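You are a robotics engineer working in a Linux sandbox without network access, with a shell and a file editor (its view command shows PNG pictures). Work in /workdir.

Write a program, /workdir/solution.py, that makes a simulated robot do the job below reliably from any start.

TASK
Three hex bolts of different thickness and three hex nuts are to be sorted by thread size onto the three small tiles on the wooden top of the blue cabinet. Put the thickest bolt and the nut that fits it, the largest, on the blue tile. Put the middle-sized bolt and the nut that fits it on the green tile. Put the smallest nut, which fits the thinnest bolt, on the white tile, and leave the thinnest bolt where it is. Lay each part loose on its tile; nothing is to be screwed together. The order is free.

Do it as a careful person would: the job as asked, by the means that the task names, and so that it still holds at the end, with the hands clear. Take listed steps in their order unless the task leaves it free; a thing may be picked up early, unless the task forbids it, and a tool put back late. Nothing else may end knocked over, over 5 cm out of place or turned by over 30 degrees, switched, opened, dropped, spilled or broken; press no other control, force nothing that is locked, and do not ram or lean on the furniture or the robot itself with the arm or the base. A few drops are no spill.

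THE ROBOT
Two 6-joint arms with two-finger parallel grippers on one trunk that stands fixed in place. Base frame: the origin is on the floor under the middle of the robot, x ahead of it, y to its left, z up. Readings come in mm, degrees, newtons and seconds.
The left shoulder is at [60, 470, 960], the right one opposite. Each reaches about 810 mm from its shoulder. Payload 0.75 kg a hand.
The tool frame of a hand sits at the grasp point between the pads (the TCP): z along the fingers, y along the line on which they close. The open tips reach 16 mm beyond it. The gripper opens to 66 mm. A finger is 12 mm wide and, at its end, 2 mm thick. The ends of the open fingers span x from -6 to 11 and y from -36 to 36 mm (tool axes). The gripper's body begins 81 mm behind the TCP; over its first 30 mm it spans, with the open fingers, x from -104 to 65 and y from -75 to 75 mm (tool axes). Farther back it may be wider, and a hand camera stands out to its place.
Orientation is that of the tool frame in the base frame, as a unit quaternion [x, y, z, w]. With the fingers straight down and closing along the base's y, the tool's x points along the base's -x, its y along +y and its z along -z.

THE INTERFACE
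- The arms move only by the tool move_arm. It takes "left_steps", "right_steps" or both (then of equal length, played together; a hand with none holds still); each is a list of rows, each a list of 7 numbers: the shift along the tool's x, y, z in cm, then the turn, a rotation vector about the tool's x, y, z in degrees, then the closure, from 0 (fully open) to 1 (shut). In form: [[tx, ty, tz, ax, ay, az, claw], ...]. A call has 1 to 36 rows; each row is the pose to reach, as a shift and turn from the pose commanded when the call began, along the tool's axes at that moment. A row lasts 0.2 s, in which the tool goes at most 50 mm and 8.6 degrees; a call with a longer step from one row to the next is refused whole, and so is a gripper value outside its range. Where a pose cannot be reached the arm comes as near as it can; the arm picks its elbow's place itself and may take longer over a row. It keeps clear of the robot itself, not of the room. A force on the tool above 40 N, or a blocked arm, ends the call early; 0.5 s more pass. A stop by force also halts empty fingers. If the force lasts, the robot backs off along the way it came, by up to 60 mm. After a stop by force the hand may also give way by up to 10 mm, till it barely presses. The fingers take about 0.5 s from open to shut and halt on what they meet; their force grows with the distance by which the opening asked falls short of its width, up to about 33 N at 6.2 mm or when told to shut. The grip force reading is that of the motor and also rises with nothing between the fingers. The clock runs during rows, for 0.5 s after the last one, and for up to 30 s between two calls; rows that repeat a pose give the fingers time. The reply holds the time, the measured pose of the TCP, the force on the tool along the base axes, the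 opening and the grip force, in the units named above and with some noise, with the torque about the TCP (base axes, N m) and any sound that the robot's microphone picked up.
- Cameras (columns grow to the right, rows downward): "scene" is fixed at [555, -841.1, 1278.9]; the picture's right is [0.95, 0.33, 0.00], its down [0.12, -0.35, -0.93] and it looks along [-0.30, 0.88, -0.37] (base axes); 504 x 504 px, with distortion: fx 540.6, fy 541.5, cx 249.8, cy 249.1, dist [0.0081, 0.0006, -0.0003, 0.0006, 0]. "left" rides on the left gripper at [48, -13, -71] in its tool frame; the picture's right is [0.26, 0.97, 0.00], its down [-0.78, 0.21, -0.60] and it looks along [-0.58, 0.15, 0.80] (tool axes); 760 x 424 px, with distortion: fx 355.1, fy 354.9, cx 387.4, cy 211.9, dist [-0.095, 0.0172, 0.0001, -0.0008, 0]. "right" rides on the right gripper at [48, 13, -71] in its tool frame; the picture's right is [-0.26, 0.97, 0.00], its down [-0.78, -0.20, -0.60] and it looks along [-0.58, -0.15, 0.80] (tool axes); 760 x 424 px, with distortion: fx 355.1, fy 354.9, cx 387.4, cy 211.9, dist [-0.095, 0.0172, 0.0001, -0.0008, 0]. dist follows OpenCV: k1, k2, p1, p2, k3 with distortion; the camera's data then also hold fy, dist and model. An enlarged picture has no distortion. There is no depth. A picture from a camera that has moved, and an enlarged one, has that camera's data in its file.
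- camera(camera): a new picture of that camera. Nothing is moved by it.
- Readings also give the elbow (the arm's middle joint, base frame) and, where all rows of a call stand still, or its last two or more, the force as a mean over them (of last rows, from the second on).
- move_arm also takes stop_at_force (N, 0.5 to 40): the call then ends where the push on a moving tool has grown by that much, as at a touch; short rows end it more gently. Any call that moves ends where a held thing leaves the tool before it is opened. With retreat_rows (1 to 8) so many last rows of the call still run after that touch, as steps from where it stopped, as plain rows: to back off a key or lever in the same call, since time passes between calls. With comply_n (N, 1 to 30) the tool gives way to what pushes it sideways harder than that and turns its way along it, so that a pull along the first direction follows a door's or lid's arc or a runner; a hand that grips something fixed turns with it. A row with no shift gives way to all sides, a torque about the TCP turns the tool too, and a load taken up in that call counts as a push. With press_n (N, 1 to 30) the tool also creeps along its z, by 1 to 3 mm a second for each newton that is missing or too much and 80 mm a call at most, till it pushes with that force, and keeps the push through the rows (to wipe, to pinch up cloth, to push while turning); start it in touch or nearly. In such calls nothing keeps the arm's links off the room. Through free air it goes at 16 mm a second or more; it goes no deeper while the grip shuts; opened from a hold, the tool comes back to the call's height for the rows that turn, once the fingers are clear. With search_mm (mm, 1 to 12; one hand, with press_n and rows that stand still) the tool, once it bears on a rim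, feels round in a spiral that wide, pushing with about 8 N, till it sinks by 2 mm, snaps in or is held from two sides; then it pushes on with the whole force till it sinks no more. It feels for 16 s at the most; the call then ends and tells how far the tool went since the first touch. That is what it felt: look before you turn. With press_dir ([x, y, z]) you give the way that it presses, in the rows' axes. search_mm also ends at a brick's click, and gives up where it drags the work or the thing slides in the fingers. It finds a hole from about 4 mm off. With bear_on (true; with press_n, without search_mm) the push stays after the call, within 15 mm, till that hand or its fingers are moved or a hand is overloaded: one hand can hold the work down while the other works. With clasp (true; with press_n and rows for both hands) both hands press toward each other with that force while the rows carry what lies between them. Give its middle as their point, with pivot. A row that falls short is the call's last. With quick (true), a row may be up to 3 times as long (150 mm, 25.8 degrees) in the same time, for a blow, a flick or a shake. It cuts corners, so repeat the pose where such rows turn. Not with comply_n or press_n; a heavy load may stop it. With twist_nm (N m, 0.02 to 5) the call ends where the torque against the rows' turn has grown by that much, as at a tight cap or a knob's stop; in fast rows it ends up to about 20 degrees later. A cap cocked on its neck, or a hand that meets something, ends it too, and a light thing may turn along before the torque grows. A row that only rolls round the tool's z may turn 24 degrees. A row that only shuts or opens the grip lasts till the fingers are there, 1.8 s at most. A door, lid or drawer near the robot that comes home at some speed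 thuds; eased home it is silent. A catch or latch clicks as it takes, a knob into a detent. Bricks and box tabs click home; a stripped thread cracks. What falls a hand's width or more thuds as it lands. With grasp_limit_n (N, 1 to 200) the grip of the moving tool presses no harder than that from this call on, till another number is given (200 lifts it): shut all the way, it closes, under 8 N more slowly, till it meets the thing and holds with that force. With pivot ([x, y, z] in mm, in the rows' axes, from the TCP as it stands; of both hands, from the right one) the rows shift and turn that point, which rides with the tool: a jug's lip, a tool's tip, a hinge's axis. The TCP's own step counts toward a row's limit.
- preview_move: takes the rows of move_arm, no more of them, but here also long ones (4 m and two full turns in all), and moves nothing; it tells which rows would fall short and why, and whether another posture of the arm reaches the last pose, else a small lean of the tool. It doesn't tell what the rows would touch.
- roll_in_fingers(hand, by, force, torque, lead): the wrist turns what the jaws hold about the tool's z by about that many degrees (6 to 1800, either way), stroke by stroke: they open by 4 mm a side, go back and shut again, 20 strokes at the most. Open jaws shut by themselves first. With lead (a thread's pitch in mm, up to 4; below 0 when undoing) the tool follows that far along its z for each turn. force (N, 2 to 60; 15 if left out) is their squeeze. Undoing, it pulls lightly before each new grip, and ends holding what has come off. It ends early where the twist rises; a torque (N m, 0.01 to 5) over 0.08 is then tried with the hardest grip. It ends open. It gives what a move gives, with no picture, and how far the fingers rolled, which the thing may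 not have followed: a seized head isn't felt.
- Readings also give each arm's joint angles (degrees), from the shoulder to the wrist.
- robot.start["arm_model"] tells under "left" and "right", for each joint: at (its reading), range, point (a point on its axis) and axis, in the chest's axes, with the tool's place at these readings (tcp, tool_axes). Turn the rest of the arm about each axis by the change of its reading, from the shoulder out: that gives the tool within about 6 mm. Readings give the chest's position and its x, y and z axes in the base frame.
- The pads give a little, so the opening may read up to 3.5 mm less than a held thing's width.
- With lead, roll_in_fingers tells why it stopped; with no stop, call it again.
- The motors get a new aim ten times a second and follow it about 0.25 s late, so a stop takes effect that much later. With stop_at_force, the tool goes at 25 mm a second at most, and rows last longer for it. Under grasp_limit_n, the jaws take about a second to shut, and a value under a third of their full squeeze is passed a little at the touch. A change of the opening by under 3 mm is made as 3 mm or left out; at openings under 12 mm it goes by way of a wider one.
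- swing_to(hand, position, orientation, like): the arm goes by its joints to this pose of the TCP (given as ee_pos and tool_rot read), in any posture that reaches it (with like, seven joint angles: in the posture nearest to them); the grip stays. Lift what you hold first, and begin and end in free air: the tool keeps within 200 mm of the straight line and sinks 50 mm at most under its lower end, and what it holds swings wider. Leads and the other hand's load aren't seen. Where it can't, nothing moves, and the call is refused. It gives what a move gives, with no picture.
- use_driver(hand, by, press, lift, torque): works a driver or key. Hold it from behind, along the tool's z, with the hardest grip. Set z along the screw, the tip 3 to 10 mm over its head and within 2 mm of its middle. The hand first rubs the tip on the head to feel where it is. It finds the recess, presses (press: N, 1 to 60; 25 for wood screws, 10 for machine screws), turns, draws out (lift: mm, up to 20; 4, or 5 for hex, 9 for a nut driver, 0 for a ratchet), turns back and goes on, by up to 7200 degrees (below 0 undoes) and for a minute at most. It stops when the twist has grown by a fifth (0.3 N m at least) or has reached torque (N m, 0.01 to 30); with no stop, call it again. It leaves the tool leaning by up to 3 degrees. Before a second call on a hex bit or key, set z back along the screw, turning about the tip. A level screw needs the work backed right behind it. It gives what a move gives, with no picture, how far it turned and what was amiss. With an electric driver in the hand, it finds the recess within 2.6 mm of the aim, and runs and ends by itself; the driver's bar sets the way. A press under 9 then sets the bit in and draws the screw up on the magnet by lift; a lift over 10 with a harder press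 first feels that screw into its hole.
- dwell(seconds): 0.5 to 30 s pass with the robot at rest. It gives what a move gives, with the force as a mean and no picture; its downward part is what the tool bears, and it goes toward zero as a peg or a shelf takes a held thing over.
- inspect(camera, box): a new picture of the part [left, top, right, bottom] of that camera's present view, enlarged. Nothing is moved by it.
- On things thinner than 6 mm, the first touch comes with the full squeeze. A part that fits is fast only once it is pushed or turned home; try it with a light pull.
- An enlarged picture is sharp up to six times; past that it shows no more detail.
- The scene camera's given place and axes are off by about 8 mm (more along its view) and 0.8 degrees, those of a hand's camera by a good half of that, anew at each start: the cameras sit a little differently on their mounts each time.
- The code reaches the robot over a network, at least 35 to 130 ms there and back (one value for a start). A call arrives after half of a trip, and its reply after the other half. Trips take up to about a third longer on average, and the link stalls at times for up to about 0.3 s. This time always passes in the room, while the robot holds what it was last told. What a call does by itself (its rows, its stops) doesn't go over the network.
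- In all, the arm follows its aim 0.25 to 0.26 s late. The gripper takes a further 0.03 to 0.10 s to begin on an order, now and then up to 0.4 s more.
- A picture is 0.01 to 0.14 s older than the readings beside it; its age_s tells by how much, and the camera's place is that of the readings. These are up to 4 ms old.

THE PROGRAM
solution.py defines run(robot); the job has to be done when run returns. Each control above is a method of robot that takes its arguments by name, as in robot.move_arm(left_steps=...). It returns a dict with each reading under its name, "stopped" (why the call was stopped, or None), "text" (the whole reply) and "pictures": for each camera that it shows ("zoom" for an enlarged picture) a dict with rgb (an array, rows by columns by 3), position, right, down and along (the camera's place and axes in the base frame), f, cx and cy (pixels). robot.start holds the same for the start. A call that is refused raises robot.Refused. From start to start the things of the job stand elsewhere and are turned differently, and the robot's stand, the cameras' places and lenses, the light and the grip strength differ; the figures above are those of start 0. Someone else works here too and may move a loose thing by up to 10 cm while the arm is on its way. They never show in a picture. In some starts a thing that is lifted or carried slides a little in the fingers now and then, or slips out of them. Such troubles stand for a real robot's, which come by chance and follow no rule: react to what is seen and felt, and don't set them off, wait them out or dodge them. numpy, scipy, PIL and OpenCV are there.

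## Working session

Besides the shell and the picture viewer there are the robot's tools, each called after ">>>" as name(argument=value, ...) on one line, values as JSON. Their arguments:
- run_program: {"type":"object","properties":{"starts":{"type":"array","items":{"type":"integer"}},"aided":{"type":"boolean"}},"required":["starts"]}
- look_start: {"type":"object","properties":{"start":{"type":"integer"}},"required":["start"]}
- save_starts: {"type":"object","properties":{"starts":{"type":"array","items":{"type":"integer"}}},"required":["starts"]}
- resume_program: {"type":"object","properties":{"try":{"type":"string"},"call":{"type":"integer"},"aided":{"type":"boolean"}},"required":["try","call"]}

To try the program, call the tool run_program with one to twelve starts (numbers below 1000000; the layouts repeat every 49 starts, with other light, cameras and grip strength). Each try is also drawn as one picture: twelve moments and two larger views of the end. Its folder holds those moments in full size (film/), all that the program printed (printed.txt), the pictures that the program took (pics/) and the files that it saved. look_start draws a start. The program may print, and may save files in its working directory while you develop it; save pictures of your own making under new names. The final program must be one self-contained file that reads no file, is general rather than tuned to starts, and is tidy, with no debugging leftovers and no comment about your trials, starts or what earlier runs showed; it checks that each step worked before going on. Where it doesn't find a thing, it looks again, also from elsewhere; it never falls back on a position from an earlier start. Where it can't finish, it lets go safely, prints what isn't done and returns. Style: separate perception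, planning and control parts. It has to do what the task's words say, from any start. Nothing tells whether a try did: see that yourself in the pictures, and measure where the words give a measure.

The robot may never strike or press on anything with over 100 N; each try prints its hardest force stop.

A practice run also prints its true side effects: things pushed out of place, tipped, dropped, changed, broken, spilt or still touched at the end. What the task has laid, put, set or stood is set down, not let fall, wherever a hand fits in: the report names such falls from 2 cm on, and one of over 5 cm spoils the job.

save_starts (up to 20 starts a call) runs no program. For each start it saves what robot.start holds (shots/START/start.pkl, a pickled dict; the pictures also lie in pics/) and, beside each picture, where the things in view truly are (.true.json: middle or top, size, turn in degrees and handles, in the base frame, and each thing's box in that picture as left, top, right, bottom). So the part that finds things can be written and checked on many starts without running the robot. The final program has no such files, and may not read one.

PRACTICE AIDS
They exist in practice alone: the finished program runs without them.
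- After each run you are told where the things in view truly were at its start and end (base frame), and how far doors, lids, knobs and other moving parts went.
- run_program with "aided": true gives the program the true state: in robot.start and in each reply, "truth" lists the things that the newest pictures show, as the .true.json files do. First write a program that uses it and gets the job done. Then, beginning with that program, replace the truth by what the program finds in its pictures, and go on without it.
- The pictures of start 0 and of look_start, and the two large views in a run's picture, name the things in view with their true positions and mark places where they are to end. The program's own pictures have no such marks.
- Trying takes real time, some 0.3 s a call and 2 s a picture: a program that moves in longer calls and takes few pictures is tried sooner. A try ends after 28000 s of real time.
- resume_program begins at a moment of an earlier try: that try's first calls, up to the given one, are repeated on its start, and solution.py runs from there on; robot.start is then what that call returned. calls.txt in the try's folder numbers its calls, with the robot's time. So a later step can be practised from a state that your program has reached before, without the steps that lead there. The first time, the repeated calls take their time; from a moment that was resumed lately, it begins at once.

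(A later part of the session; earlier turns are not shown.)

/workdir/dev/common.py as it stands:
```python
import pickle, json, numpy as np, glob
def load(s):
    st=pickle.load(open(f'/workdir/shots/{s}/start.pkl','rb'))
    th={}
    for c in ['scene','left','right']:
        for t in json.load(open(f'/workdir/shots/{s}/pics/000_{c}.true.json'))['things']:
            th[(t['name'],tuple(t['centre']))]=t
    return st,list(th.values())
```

View /workdir/dev/v/scenes0.png

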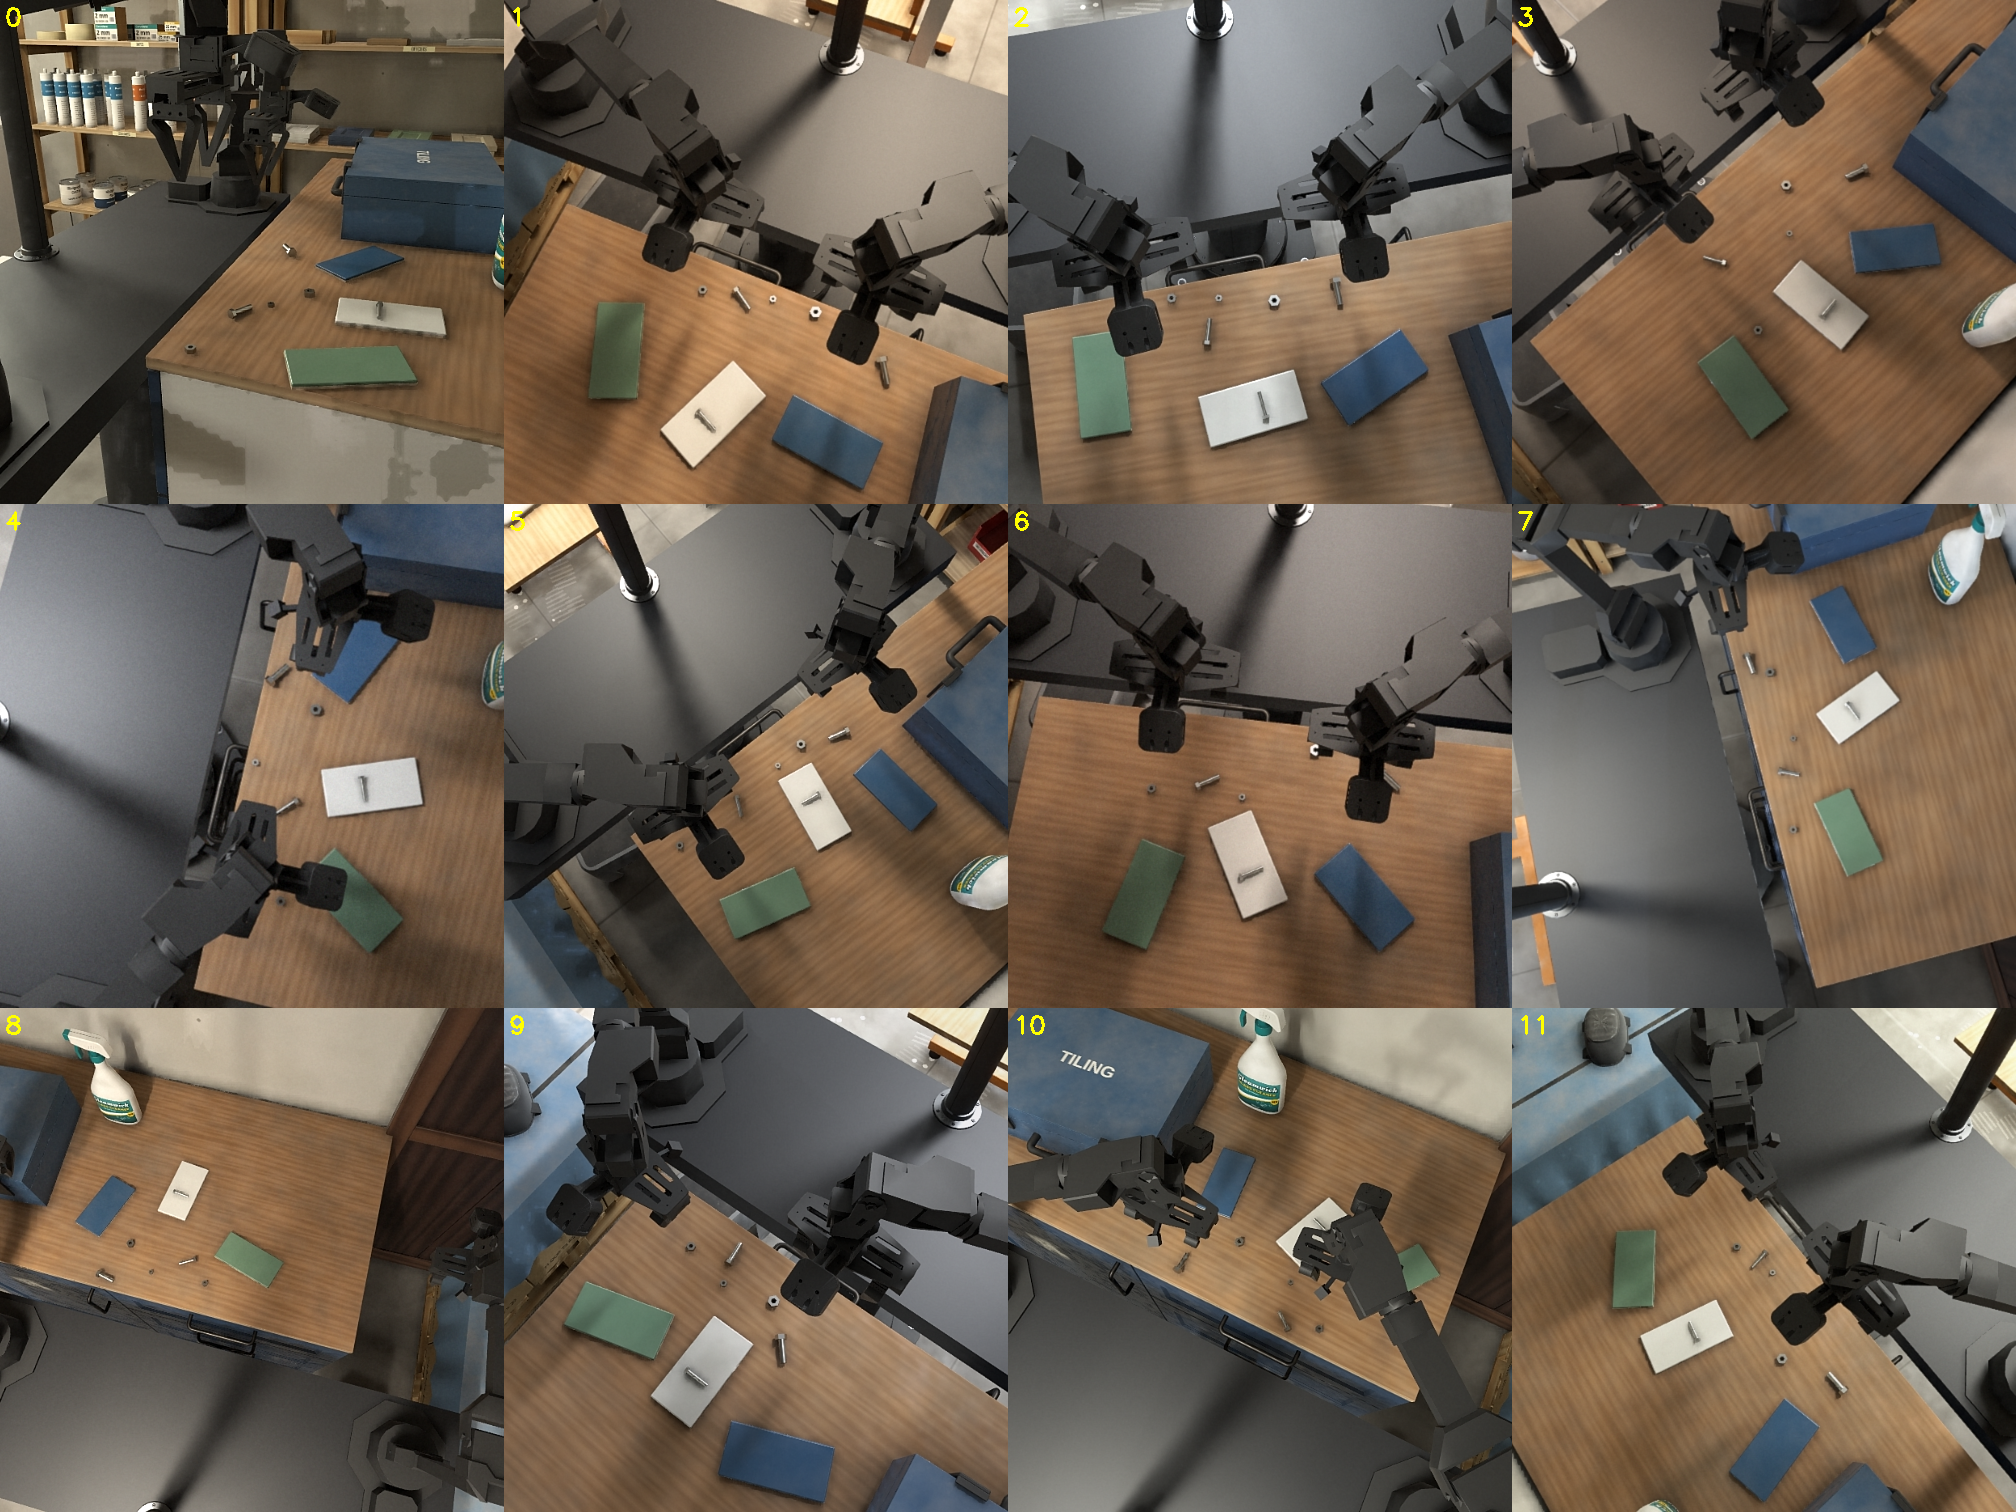

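View /workdir/dev/v/scenes1.png

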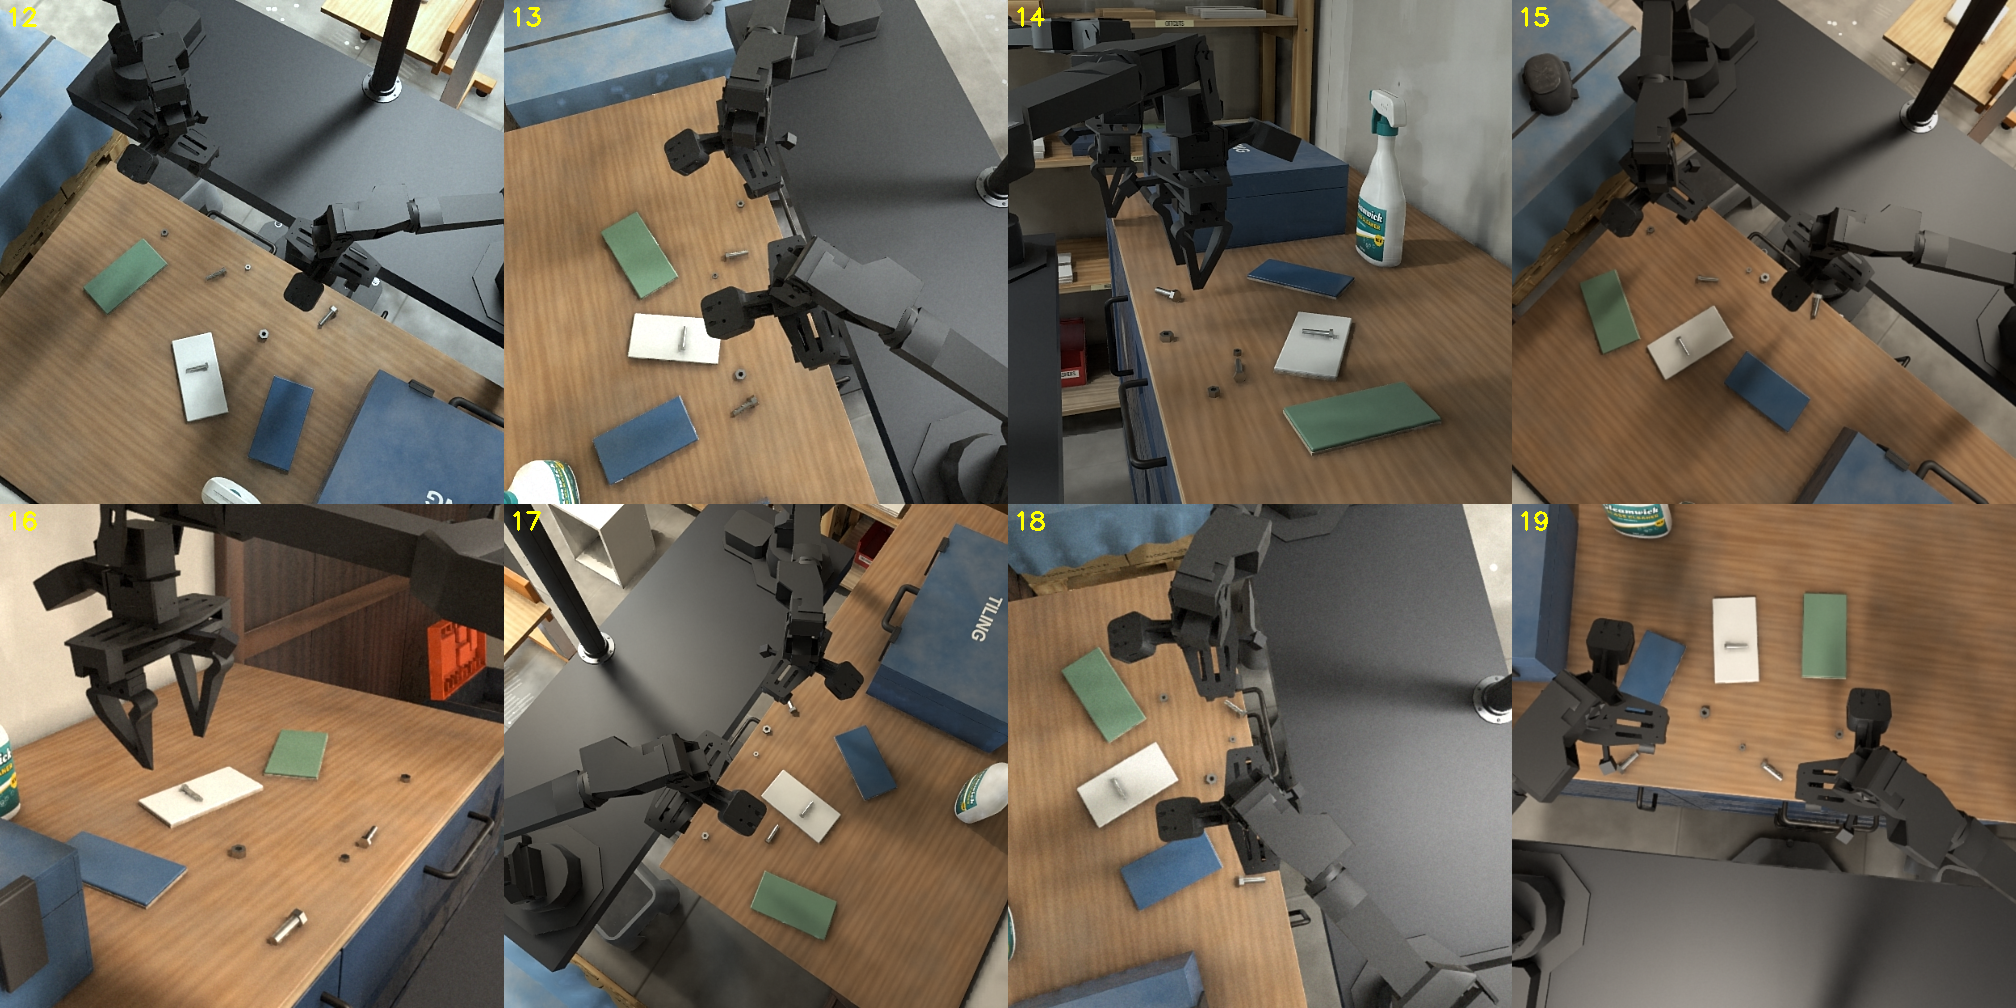

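```bash
cd /workdir/dev; python3 -c "
from common import *
import cv2
ims=[]
for s in [1,2,4,7,12,15]:
    st,th=load(s)
    for c in ['left','right']:
        im=st['pictures'][c]['rgb'][:,:,::-1].copy()
        cv2.putText(im,str(s)+c,(5,25),0,0.8,(0,255,255),2)
        ims.append(im)
rows=[np.hstack(ims[i:i+2]) for i in range(0,8,2)]
cv2.imwrite(f'v/hands.png',np.vstack(rows))
"
```

```text
(no output)
```

View /workdir/dev/v/hands.png

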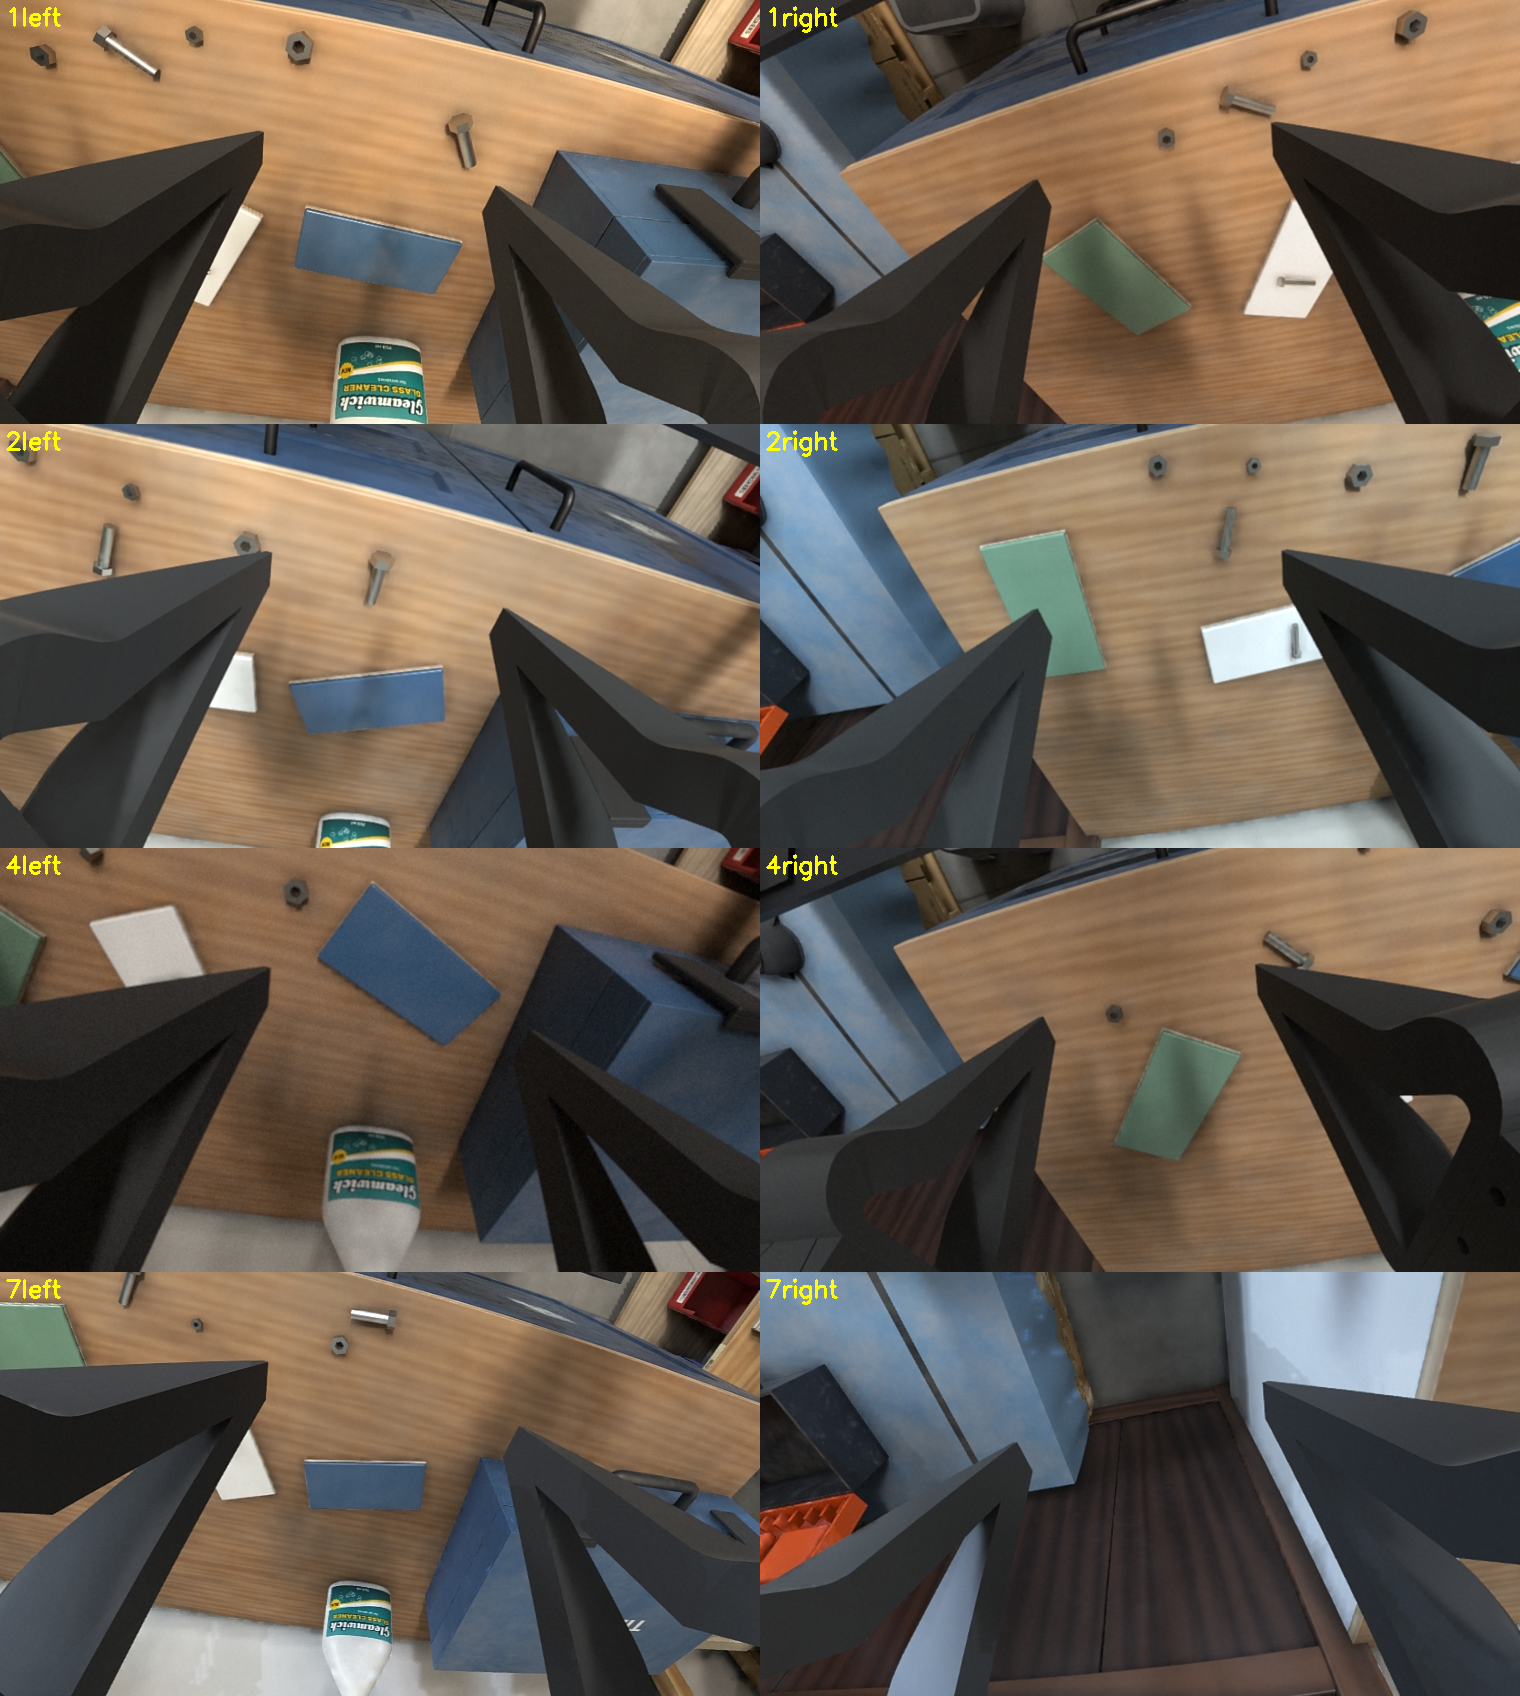

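```bash
cd /workdir; cat > dev/rec.py <<'E'
import pickle, numpy as np
from scipy.spatial.transform import Rotation as Rot
class Rec:
    def __init__(s, robot):
        s.r=robot; s.log=[('start',{},robot.start)]; s.start=robot.start; s.Refused=robot.Refused
    def __getattr__(s,n):
        f=getattr(s.r,n)
        def g(**k):
            o=f(**k); s.log.append((n,k,o)); return o
        return g
    def note(s,**k): s.log.append(('note',k,{}))
    def save(s): pickle.dump(s.log,open('log.pkl','wb'))
DOWN=Rot.from_quat([0,1,0,0])
class Arm:
    def __init__(s,r,side):
        s.r=r; s.side=side; s.o=r.start
        s.cp=np.array(s.o[side+'_ee_pos']); s.cR=Rot.from_quat(s.o[side+'_tool_rot']); s.g=0
    @property
    def p(s): return np.array(s.o[s.side+'_ee_pos'])
    @property
    def R(s): return Rot.from_quat(s.o[s.side+'_tool_rot'])
    def go(s,p=None,R=None,g=None,step=25,hold=1,**k):
        p=s.cp if p is None else np.array(p,float); R=s.cR if R is None else R; g=s.g if g is None else g
        d=s.cR.inv().apply(p-s.cp); w=(s.cR.inv()*R).as_rotvec(degrees=True)
        n=int(max(1,np.ceil(np.linalg.norm(d)/step),np.ceil(np.linalg.norm(w)/7)))
        rows=[[*(d*min(1,i/n)/10).tolist(),*(w*min(1,i/n)).tolist(),g] for i in range(1,n+1+hold)]
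        s.o=s.r.move_arm(**{s.side+'_steps':rows},**k)
        s.cp=p; s.cR=R; s.g=g
        s.r.note(cp=p,cR=R.as_quat(),side=s.side)
        print(len(s.r.log)-2,'t',s.o['t'],'cmd',np.round(p,1),'err',np.round(s.p-p,1),'rot',np.round((s.R*R.inv()).as_rotvec(degrees=True),1),'F',s.o[s.side+'_ft_force'],'w',s.o[s.side+'_width'],s.o[s.side+'_finger_force'],s.o['stopped'],list(s.o.get('pictures',{})))
        return s.o
E
cat dev/rec.py > solution.py; cat >> solution.py <<'E'
def run(robot):
    r=Rec(robot)
    try:
        print(robot.start.keys()); print([a for a in dir(robot) if not a.startswith('_')])
        o=r.inspect(camera='scene',box=[150,250,330,430]); print(o['text']); print({k:(v if k!='rgb' else v.shape) for k,v in o['pictures']['zoom'].items()})
        o=r.inspect(camera='left',box=[230,80,530,280]); print(o['text']); print({k:(v if k!='rgb' else v.shape) for k,v in o['pictures']['zoom'].items()})
        a=Arm(r,'left')
        o=a.go(); print(o['text'])
        o=a.go([330,131,1000],DOWN)
        o=r.camera(camera='left'); print(o['text'])
        a.go(g=0.5,hold=3); r.camera(camera='left')
        a.go(g=1,hold=3); r.camera(camera='left')
        a.go([310,131,960],g=0.4); r.camera(camera='left')
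        a.go([310,131,935]); r.camera(camera='left')
        r.inspect(camera='left',box=[280,40,480,240])
        for i in range(6): a.go(a.cp+[1,0,0])
        for i in range(6): a.go(a.cp+[-1,0,0])
        for i in range(6): a.go(a.cp+[0,0,1])
        a.go([380,131,935])
        for i in range(16): a.go(a.cp+[0,0,-2.5])
        r.camera(camera='left')
        a.go([380,131,935])
        o=a.go([380,131,890],step=3,stop_at_force=4); print(o['text'])
        a.go()
        o=r.preview_move(left_steps=[[-30,-20,-3,0,0,0,0]]); print(o)
        o=r.swing_to(hand='left',position=[380,131,980],orientation=[0,1,0,0]); print(o['text'])
    finally:
        r.save()
E
```

```text
(no output)
```

>>> run_program(starts=[1], aided=true)

```text
start 1: the program ran to its end; ended at 49 s after 55 calls; force stops 0; side effects: none; picture: runs/002_start1/film.png
truly, at the start (base frame, mm): size ten hex bolt middle [356.0, 261.0, 896.0], turned -149.0 degrees; wall tile middle [487.0, 215.0, 892.0], turned 85.0 degrees; size ten hex nut middle [310.0, 131.0, 892.0], turned 22.0 degrees; size eight hex bolt middle [334.0, 14.0, 894.0], turned -123.0 degrees; wall tile middle [483.0, -137.0, 892.0], turned -159.0 degrees; size eight hex nut middle [344.0, -51.0, 891.0], turned -161.0 degrees; size six hex nut middle [315.0, 60.0, 891.0], turned 155.0 degrees; wall tile middle [514.0, 42.0, 892.0], turned -24.0 degrees; tiling case right catch middle [339.0, 412.0, 986.0], turned to 0.0 degrees (shut 0.0, open 100.0); size six hex bolt middle [528.0, 36.0, 901.0], turned -114.0 degrees; spray bottle middle [650.0, 251.0, 1023.0], turned -90.0 degrees; top blue drawer middle [498.0, -27.0, 741.0], slid to 0.0 (shut 0.0, open 425.0); tiling case lid middle [478.0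, 555.0, 1007.0], turned to -0.0 degrees (shut 0.0, open 100.0); tiling case middle [456.0, 548.0, 933.0], turned -86.0 degrees
truly, at the end (base frame, mm): size ten hex bolt middle [356.0, 261.0, 896.0], turned -149.0 degrees; wall tile middle [487.0, 215.0, 892.0], turned 85.0 degrees; size ten hex nut middle [310.0, 131.0, 892.0], turned 22.0 degrees; size eight hex bolt middle [334.0, 14.0, 894.0], turned -123.0 degrees; wall tile middle [483.0, -137.0, 892.0], turned -159.0 degrees; size eight hex nut middle [344.0, -51.0, 891.0], turned -161.0 degrees; size six hex nut middle [315.0, 60.0, 891.0], turned 155.0 degrees; wall tile middle [514.0, 42.0, 892.0], turned -24.0 degrees; size six hex bolt middle [528.0, 36.0, 901.0], turned -114.0 degrees; tiling case right catch middle [339.0, 412.0, 986.0], turned to 0.0 degrees (shut 0.0, open 100.0); top blue drawer middle [498.0, -27.0, 741.0], slid to 0.0 (shut 0.0, open 425.0); spray bottle middle [650.0, 251.0, 1023.0], turned -90.0 degrees; tiling case middle [456.0, 548.0, 933.0], turned -86.0 degrees; tiling case lid middle [478.0, 555.0, 1007.0], turned to -0.0 degrees (shut 0.0, open 100.0)
truly, parts that move: tiling case right catch turns from 0 (shut) to 100 (open) degrees: 0 at the start, 0 to 0 on the way, 0 at the end; top blue drawer slides from 0 (shut) to 425 (open) mm: 0 at the start, 0 to 0 on the way, 0 at the end; tiling case lid turns from 0 (shut) to 100 (open) degrees: -0 at the start, -0 to -0 on the way, -0 at the end
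0, 'foot_top_z': [888.0, 896.0]}, {'name': 'size eight hex bolt', 'centre': [334.0, 14.0, 894.0], 'size': [41.0, 14.0, 13.0], 'yaw': -123.0, 'tilt': 0, 'foot_top_z': [888.0, 901.0]}, {'name': 'wall tile', 'centre': [483.0, -137.0, 892.0], 'size': [150.0, 75.0, 8.0], 'yaw': -159.0, 'tilt': 0, 'foot_top_z': [888.0, 896.0]}, {'name': 'size eight hex nut', 'centre': [344.0, -51.0, 891.0], 'size': [15.0, 13.0, 7.0], 'yaw': -161.0, 'tilt': 0, 'foot_top_z': [888.0, 895.0]}, {'name': 'size six hex nut', 'centre': [315.0, 60.0, 891.0], 'size': [11.0, 10.0, 5.0], 'yaw': 155.0, 'tilt': 0, 'foot_top_z': [888.0, 893.0]}, {'name': 'wall tile', 'centre': [514.0, 42.0, 892.0], 'size': [150.0, 75.0, 8.0], 'yaw': -24.0, 'tilt': 0, 'foot_top_z': [888.0, 896.0]}, {'name': 'size six hex bolt', 'centre': [528.0, 36.0, 901.0], 'size': [40.0, 11.0, 10.0], 'yaw': -114.0, 'tilt': 0, 'foot_top_z': [896.0, 906.0]}, {'name': 'top blue drawer', 'centre': [498.0, -27.0, 741.0], 'handles': [[256.0, -26.0, 836.0]], 'moves': 'slides', 'axis': [-1.0, 0.0, 0.0], 'now': 0.0, 'shut_open': [0.0, 425.0]}, {'name': 'tiling case right catch', 'centre': [339.0, 412.0, 986.0], 'handles': [[337.0, 412.0, 1020.0]], 'moves': 'turns', 'axis': [0.07, -1.0, 0.0], 'pivot': [339.0, 412.0, 946.0], 'now': 0.0, 'shut_open': [0.0, 100.0]}, {'name': 'spray bottle', 'centre': [650.0, 251.0, 1023.0], 'size': [111.0, 58.0, 270.0], 'yaw': -90.0, 'tilt': 0, 'foot_top_z': [888.0, 1158.0]}, {'name': 'tiling case', 'centre': [456.0, 548.0, 933.0], 'size': [400.0, 338.0, 90.0], 'yaw': -86.0, 'tilt': 0, 'foot_top_z': [888.0, 978.0]}, {'name': 'tiling case lid', 'centre': [478.0, 555.0, 1007.0], 'handles': [[333.0, 540.0, 1008.0]], 'moves': 'turns', 'axis': [-0.07, 1.0, 0.0], 'pivot': [625.0, 560.0, 979.0], 'now': -0.0, 'shut_open': [0.0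, 100.0]}], 'pictures': {}}
t: 48.9
left_ee_pos: [378.7, 133.3, 954.2]
left_tool_rot: [0.0, 1.0, 0.021, -0.019]
left_ft_force: [-0.5, 1.1, -8.7]
left_torque: [-0.35, -0.18, 0.0]
left_width: 40.0
left_finger_force: 0.0
left_joint angles: [46.6, 24.8, 0.0, 75.6, 0.0, 82.9, 46.5]
left_elbow: [184.0, 338.9, 1206.9]
right_ee_pos: [285.6, -48.2, 1071.0]
right_tool_rot: [0.0, 1.0, -0.005, -0.003]
right_ft_force: [-0.7, -0.2, 0.2]
right_torque: [-0.03, 0.01, 0.0]
right_width: 66.1
right_finger_force: 0.1
right_joint angles: [61.8, 27.1, 0.0, 49.3, 0.1, 104.4, 61.8]
right_elbow: [150.1, -302.9, 1200.1]
chest position: [0.2, 0.1, 959.7]
chest axes: [[1.0, 0.0, 0.0], [0.0, 1.0, 0.0], [0.0, 0.0, 1.0]]
```

```bash
cd /workdir; ls -R runs/002_start1 | head -60 | tr '\n' ' '; cut -c1-420 runs/002_start1/printed.txt | grep -v -E '^(right_|chest|left_(elbow|joint|torque|tool|fing|width))' | head -110
```

```text
runs/002_start1: calls.txt film film.png log.pkl pics printed.txt solution.py  runs/002_start1/film: 00_0s.png 01_6s.png 02_12s.png 03_12s.png 04_18s.png 05_23s.png 06_29s.png 07_35s.png 08_40s.png 09_40s.png 10_46s.png 11_49s.png  runs/002_start1/pics: 000_left.json 000_left.png 000_right.json 000_right.png 000_scene.json 000_scene.png 001_zoom.json 001_zoom.png 002_zoom.json 002_zoom.png 005_left.json 005_left.png 007_left.json 007_left.png 010_left.json 010_left.png 012_left.json 012_left.png 014_left.json 014_left.png 015_zoom.json 015_zoom.png 057_left.json 057_left.png dict_keys(['stopped', 'text', 't', 'left_ee_pos', 'left_tool_rot', 'left_ft_force', 'left_torque', 'left_width', 'left_finger_force', 'left_joint angles', 'left_elbow', 'right_ee_pos', 'right_tool_rot', 'right_ft_force', 'right_torque', 'right_width', 'right_finger_force', 'right_joint angles', 'right_elbow',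 'chest position', 'chest axes', 'truth', 'pictures', 'arm_model'])
['Refused', 'start']
2.80 times; it has an f, cx and cy of its own
{'position': array([ 559. ,  125.7, 1828.5]), 'right': array([-0.3727,  0.928 ,  0.    ]), 'down': array([ 0.8781,  0.3527, -0.3233]), 'along': array([-0.3   , -0.1205, -0.9463]), 'f': 1679.4, 'cx': 279.3, 'cy': -2.1, 'age_s': 0.124, 'rgb': (504, 504, 3)}
2.05 times; it has an f, cx and cy of its own
{'position': array([ 256.6,  167.7, 1144.2]), 'right': array([-0.2539,  0.9672,  0.0078]), 'down': array([0.7786, 0.1995, 0.5949]), 'along': array([ 0.5738,  0.1571, -0.8037]), 'f': 727.3, 'cx': 395.7, 'cy': 278.8, 'age_s': 0.11, 'rgb': (422, 760, 3)}
3 t 1.2 cmd [ 304.9  181.4 1073.2] err [0.1 0.  0. ] rot [0. 0. 0.] F [-1.6, 1.6, -2.3] w 66.1 0.1 None []
t: 1.2
left_ee_pos: [305.0, 181.4, 1073.2]
left_ft_force: [-1.6, 1.6, -2.3]
left_mean force: [-1.35, 1.98, -1.96]
left joints allow a turn about the tool's z of: [220.0, -120.0]
5 t 2.8 cmd [ 330.  131. 1000.] err [-0.6  3.9  3.1] rot [ 0.3  0.1 -0.1] F [-10.1, 14.3, -3.9] w 66.1 0.1 None []
taken
8 t 4.5 cmd [ 330.  131. 1000.] err [0.8 2.2 2.8] rot [-0.1 -0.3 -0.1] F [-1.6, 3.1, 1.2] w 33.0 0.0 None []
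11 t 6.3 cmd [ 330.  131. 1000.] err [0.5 1.7 2.7] rot [-0.2 -0.2 -0.1] F [-2.8, 2.5, 1.1] w 0.0 20.9 None []
14 t 7.6 cmd [310. 131. 960.] err [ 2.3  1.6 -1.7] rot [ 0.3  0.3 -0.1] F [8.8, -9.3, 4.5] w 40.0 0.0 None []
17 t 8.6 cmd [310. 131. 935.] err [2.7 1.5 6.1] rot [-0.6 -0.5 -0.1] F [1.8, -2.3, 7.0] w 40.0 0.2 None []
21 t 9.9 cmd [311. 131. 935.] err [1.4 1.5 4.2] rot [-0.5 -0.3 -0.1] F [-1.5, 3.5, 3.8] w 40.0 0.1 None []
23 t 10.9 cmd [312. 131. 935.] err [0.4 1.5 3.4] rot [-0.3 -0.3 -0.1] F [-7.5, 10.4, -1.4] w 40.0 0.2 None []
25 t 11.9 cmd [313. 131. 935.] err [-0.5  1.4  2.9] rot [-0.2 -0.2 -0.1] F [-8.1, 9.7, -0.4] w 40.0 0.0 None []
27 t 12.9 cmd [314. 131. 935.] err [-1.   0.7  2. ] rot [-0.2 -0.2 -0.1] F [-10.2, 13.2, -2.9] w 40.0 0.0 None []
29 t 13.9 cmd [315. 131. 935.] err [-1.7  0.6  2.1] rot [-0.2 -0.2 -0.1] F [-9.6, 11.4, -2.3] w 40.0 0.0 None []
31 t 14.9 cmd [316. 131. 935.] err [-1.9  1.3  1.9] rot [-0.2 -0.2 -0.1] F [-9.7, 12.4, -1.4] w 40.0 0.1 None []
33 t 15.9 cmd [315. 131. 935.] err [-0.7  1.1  2. ] rot [-0.2 -0.2  0. ] F [-7.7, 10.4, -1.8] w 40.0 0.1 None []
35 t 16.9 cmd [314. 131. 935.] err [0.3 1.  2.1] rot [-0.2 -0.2  0. ] F [-6.6, 10.0, -0.4] w 40.0 0.0 None []
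37 t 17.9 cmd [313. 131. 935.] err [1.3 0.8 2.1] rot [-0.2 -0.2 -0.1] F [-5.1, 9.1, -2.3] w 40.0 0.0 None []
39 t 18.9 cmd [312. 131. 935.] err [1.7 0.4 2.2] rot [-0.2 -0.2 -0.1] F [-1.2, 2.2, 0.3] w 40.0 0.1 None []
41 t 19.9 cmd [311. 131. 935.] err [ 1.9 -0.5  1.9] rot [-0.2 -0.2 -0.1] F [-0.8, 2.9, 1.1] w 40.0 0.2 None []
43 t 21.1 cmd [310. 131. 935.] err [ 2.3 -0.9  1.9] rot [-0.2 -0.2 -0.1] F [0.2, 2.6, 1.8] w 40.0 0.0 None []
45 t 22.1 cmd [310. 131. 936.] err [ 1.9 -1.   0.7] rot [-0.2 -0.2 -0.1] F [4.7, -5.6, 2.9] w 40.0 0.1 None []
47 t 23.1 cmd [310. 131. 937.] err [ 1.5 -0.8 -0.6] rot [-0.1 -0.1 -0.1] F [5.0, -4.7, 1.4] w 40.0 0.1 None []
49 t 24.1 cmd [310. 131. 938.] err [ 1.3 -0.6 -1.7] rot [-0.1 -0.1 -0.1] F [3.7, -4.2, 0.7] w 40.0 0.0 None []
51 t 25.1 cmd [310. 131. 939.] err [ 0.4  0.5 -2.4] rot [ 0.2  0.2 -0.1] F [-1.7, 2.6, -2.9] w 40.0 0.0 None []
53 t 26.1 cmd [310. 131. 940.] err [ 0.   1.  -3.2] rot [ 0.5  0.3 -0.1] F [-2.9, 5.8, -4.1] w 40.0 0.1 None []
55 t 27.1 cmd [310. 131. 941.] err [-0.3  1.5 -4.4] rot [ 0.5  0.5 -0.1] F [-2.1, 2.6, -4.2] w 40.0 0.1 None []
57 t 28.5 cmd [380. 131. 935.] err [-1.2  1.2  1.7] rot [-0.1  0.   0. ] F [-14.2, 13.5, -3.1] w 40.0 0.1 None []
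59 t 29.5 cmd [380.  131.  932.5] err [-1.1  1.1  2.6] rot [0.  0.1 0. ] F [-13.9, 13.3, -3.2] w 40.0 0.1 None []
61 t 30.5 cmd [380. 131. 930.] err [0.1 0.1 4.9] rot [-0.3 -0.2  0. ] F [-2.2, 1.3, 4.6] w 40.0 0.0 None []
63 t 31.5 cmd [380.  131.  927.5] err [ 0.9 -0.8  6.1] rot [-0.5 -0.5  0. ] F [2.1, -3.6, 6.4] w 40.0 0.1 None []
65 t 32.5 cmd [380. 131. 925.] err [ 1.3 -1.   7.3] rot [-0.5 -0.5  0. ] F [0.1, -1.8, 6.3] w 40.0 0.0 None []
67 t 33.5 cmd [380.  131.  922.5] err [ 1.  -0.4  7.2] rot [-0.5 -0.3  0. ] F [1.6, -2.7, 6.4] w 40.0 0.0 None []
69 t 34.5 cmd [380. 131. 920.] err [ 1.2 -0.7  7.5] rot [-0.5 -0.3  0. ] F [2.4, -1.8, 6.2] w 40.0 0.1 None []
71 t 35.5 cmd [380.  131.  917.5] err [ 0.9 -0.4  7.1] rot [-0.5 -0.3  0. ] F [2.2, -3.3, 6.9] w 40.0 0.1 None []
73 t 36.5 cmd [380. 131. 915.] err [ 1.1 -0.9  7.4] rot [-0.6 -0.3  0. ] F [1.9, -3.2, 7.5] w 40.0 0.0 None []
75 t 37.5 cmd [380.  131.  912.5] err [ 1.5 -0.9  6.8] rot [-0.5 -0.3  0. ] F [2.7, -2.5, 7.3] w 40.0 0.1 None []
77 t 38.5 cmd [380. 131. 910.] err [ 1.6 -0.8  6.9] rot [-0.5 -0.3  0.1] F [1.7, -1.9, 5.9] w 40.0 0.0 None []
79 t 39.5 cmd [380.  131.  907.5] err [ 1.4 -1.   6.8] rot [-0.5 -0.3  0. ] F [2.6, -4.4, 7.0] w 40.0 0.0 None []
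81 t 40.5 cmd [380. 131. 905.] err [ 1.8 -1.3  6.9] rot [-0.5 -0.3  0. ] F [3.2, -2.6, 6.9] w 40.0 0.1 None []
83 t 41.5 cmd [380.  131.  902.5] err [ 2.  -1.4  6.1] rot [-0.5 -0.3  0. ] F [2.6, -2.8, 5.8] w 40.0 0.0 None []
85 t 42.5 cmd [380. 131. 900.] err [ 1.6 -1.   5.6] rot [-0.5 -0.3  0. ] F [-0.4, -1.4, 5.5] w 40.0 0.1 None []
87 t 43.5 cmd [380.  131.  897.5] err [ 1.9 -0.9  7.1] rot [-0.5 -0.5  0. ] F [2.7, -2.7, 7.0] w 40.0 0.0 None []
89 t 44.5 cmd [380. 131. 895.] err [ 1.7 -0.9  8.1] rot [-0.6 -0.5  0. ] F [3.3, -3.0, 11.1] w 39.8 0.1 None []
92 t 45.8 cmd [380. 131. 935.] err [ -1.9   2.7 -15.5] rot [1.5 1.6 0. ] F [-0.3, 0.7, -10.0] w 40.0 0.1 None []
94 t 46.9 cmd [380. 131. 890.] err [-1.9  2.8 29.8] rot [1.6 1.7 0. ] F [-3.6, 3.4, -3.0] w 40.0 0.0 stopped in row 3 (left hand): the force on the tool changed by as much as was asked; the commanded pose now lies on the row's line, as far along as the tool got []
t: 46.9
left_ee_pos: [378.1, 133.8, 919.8]
left_ft_force: [-3.6, 3.4, -3.0]
left joints allow a turn about the tool's z of: [220.0, -120.0]
stopped in row 3 (left hand): the force on the tool changed by as much as was asked; the commanded pose now lies on the row's line, as far along as the tool got
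96 t 47.9 cmd [380. 131. 890.] err [-1.9  2.8 29.9] rot [1.6 1.7 0. ] F [-3.9, 4.5, -2.8] w 40.0 0.0 None []
{'stopped': None, 'text': 'left hand would fall short: row 1 (row 1: the arm is stretched; short by 250.0 mm and 0.0 degrees; no clear posture reaches the last pose from here)', 'left hand would fall short': 'row 1 (row 1: the arm is stretched; short by 250.0 mm and 0.0 degrees; no clear posture reaches the last pose from here)', 'truth': [{'name': 'size ten hex bolt', 'centre': [356.0, 261.0, 896.0], 'size': [43.0, 
t: 48.9
left_ee_pos: [378.7, 133.3, 954.2]
left_ft_force: [-0.5, 1.1, -8.7]
```

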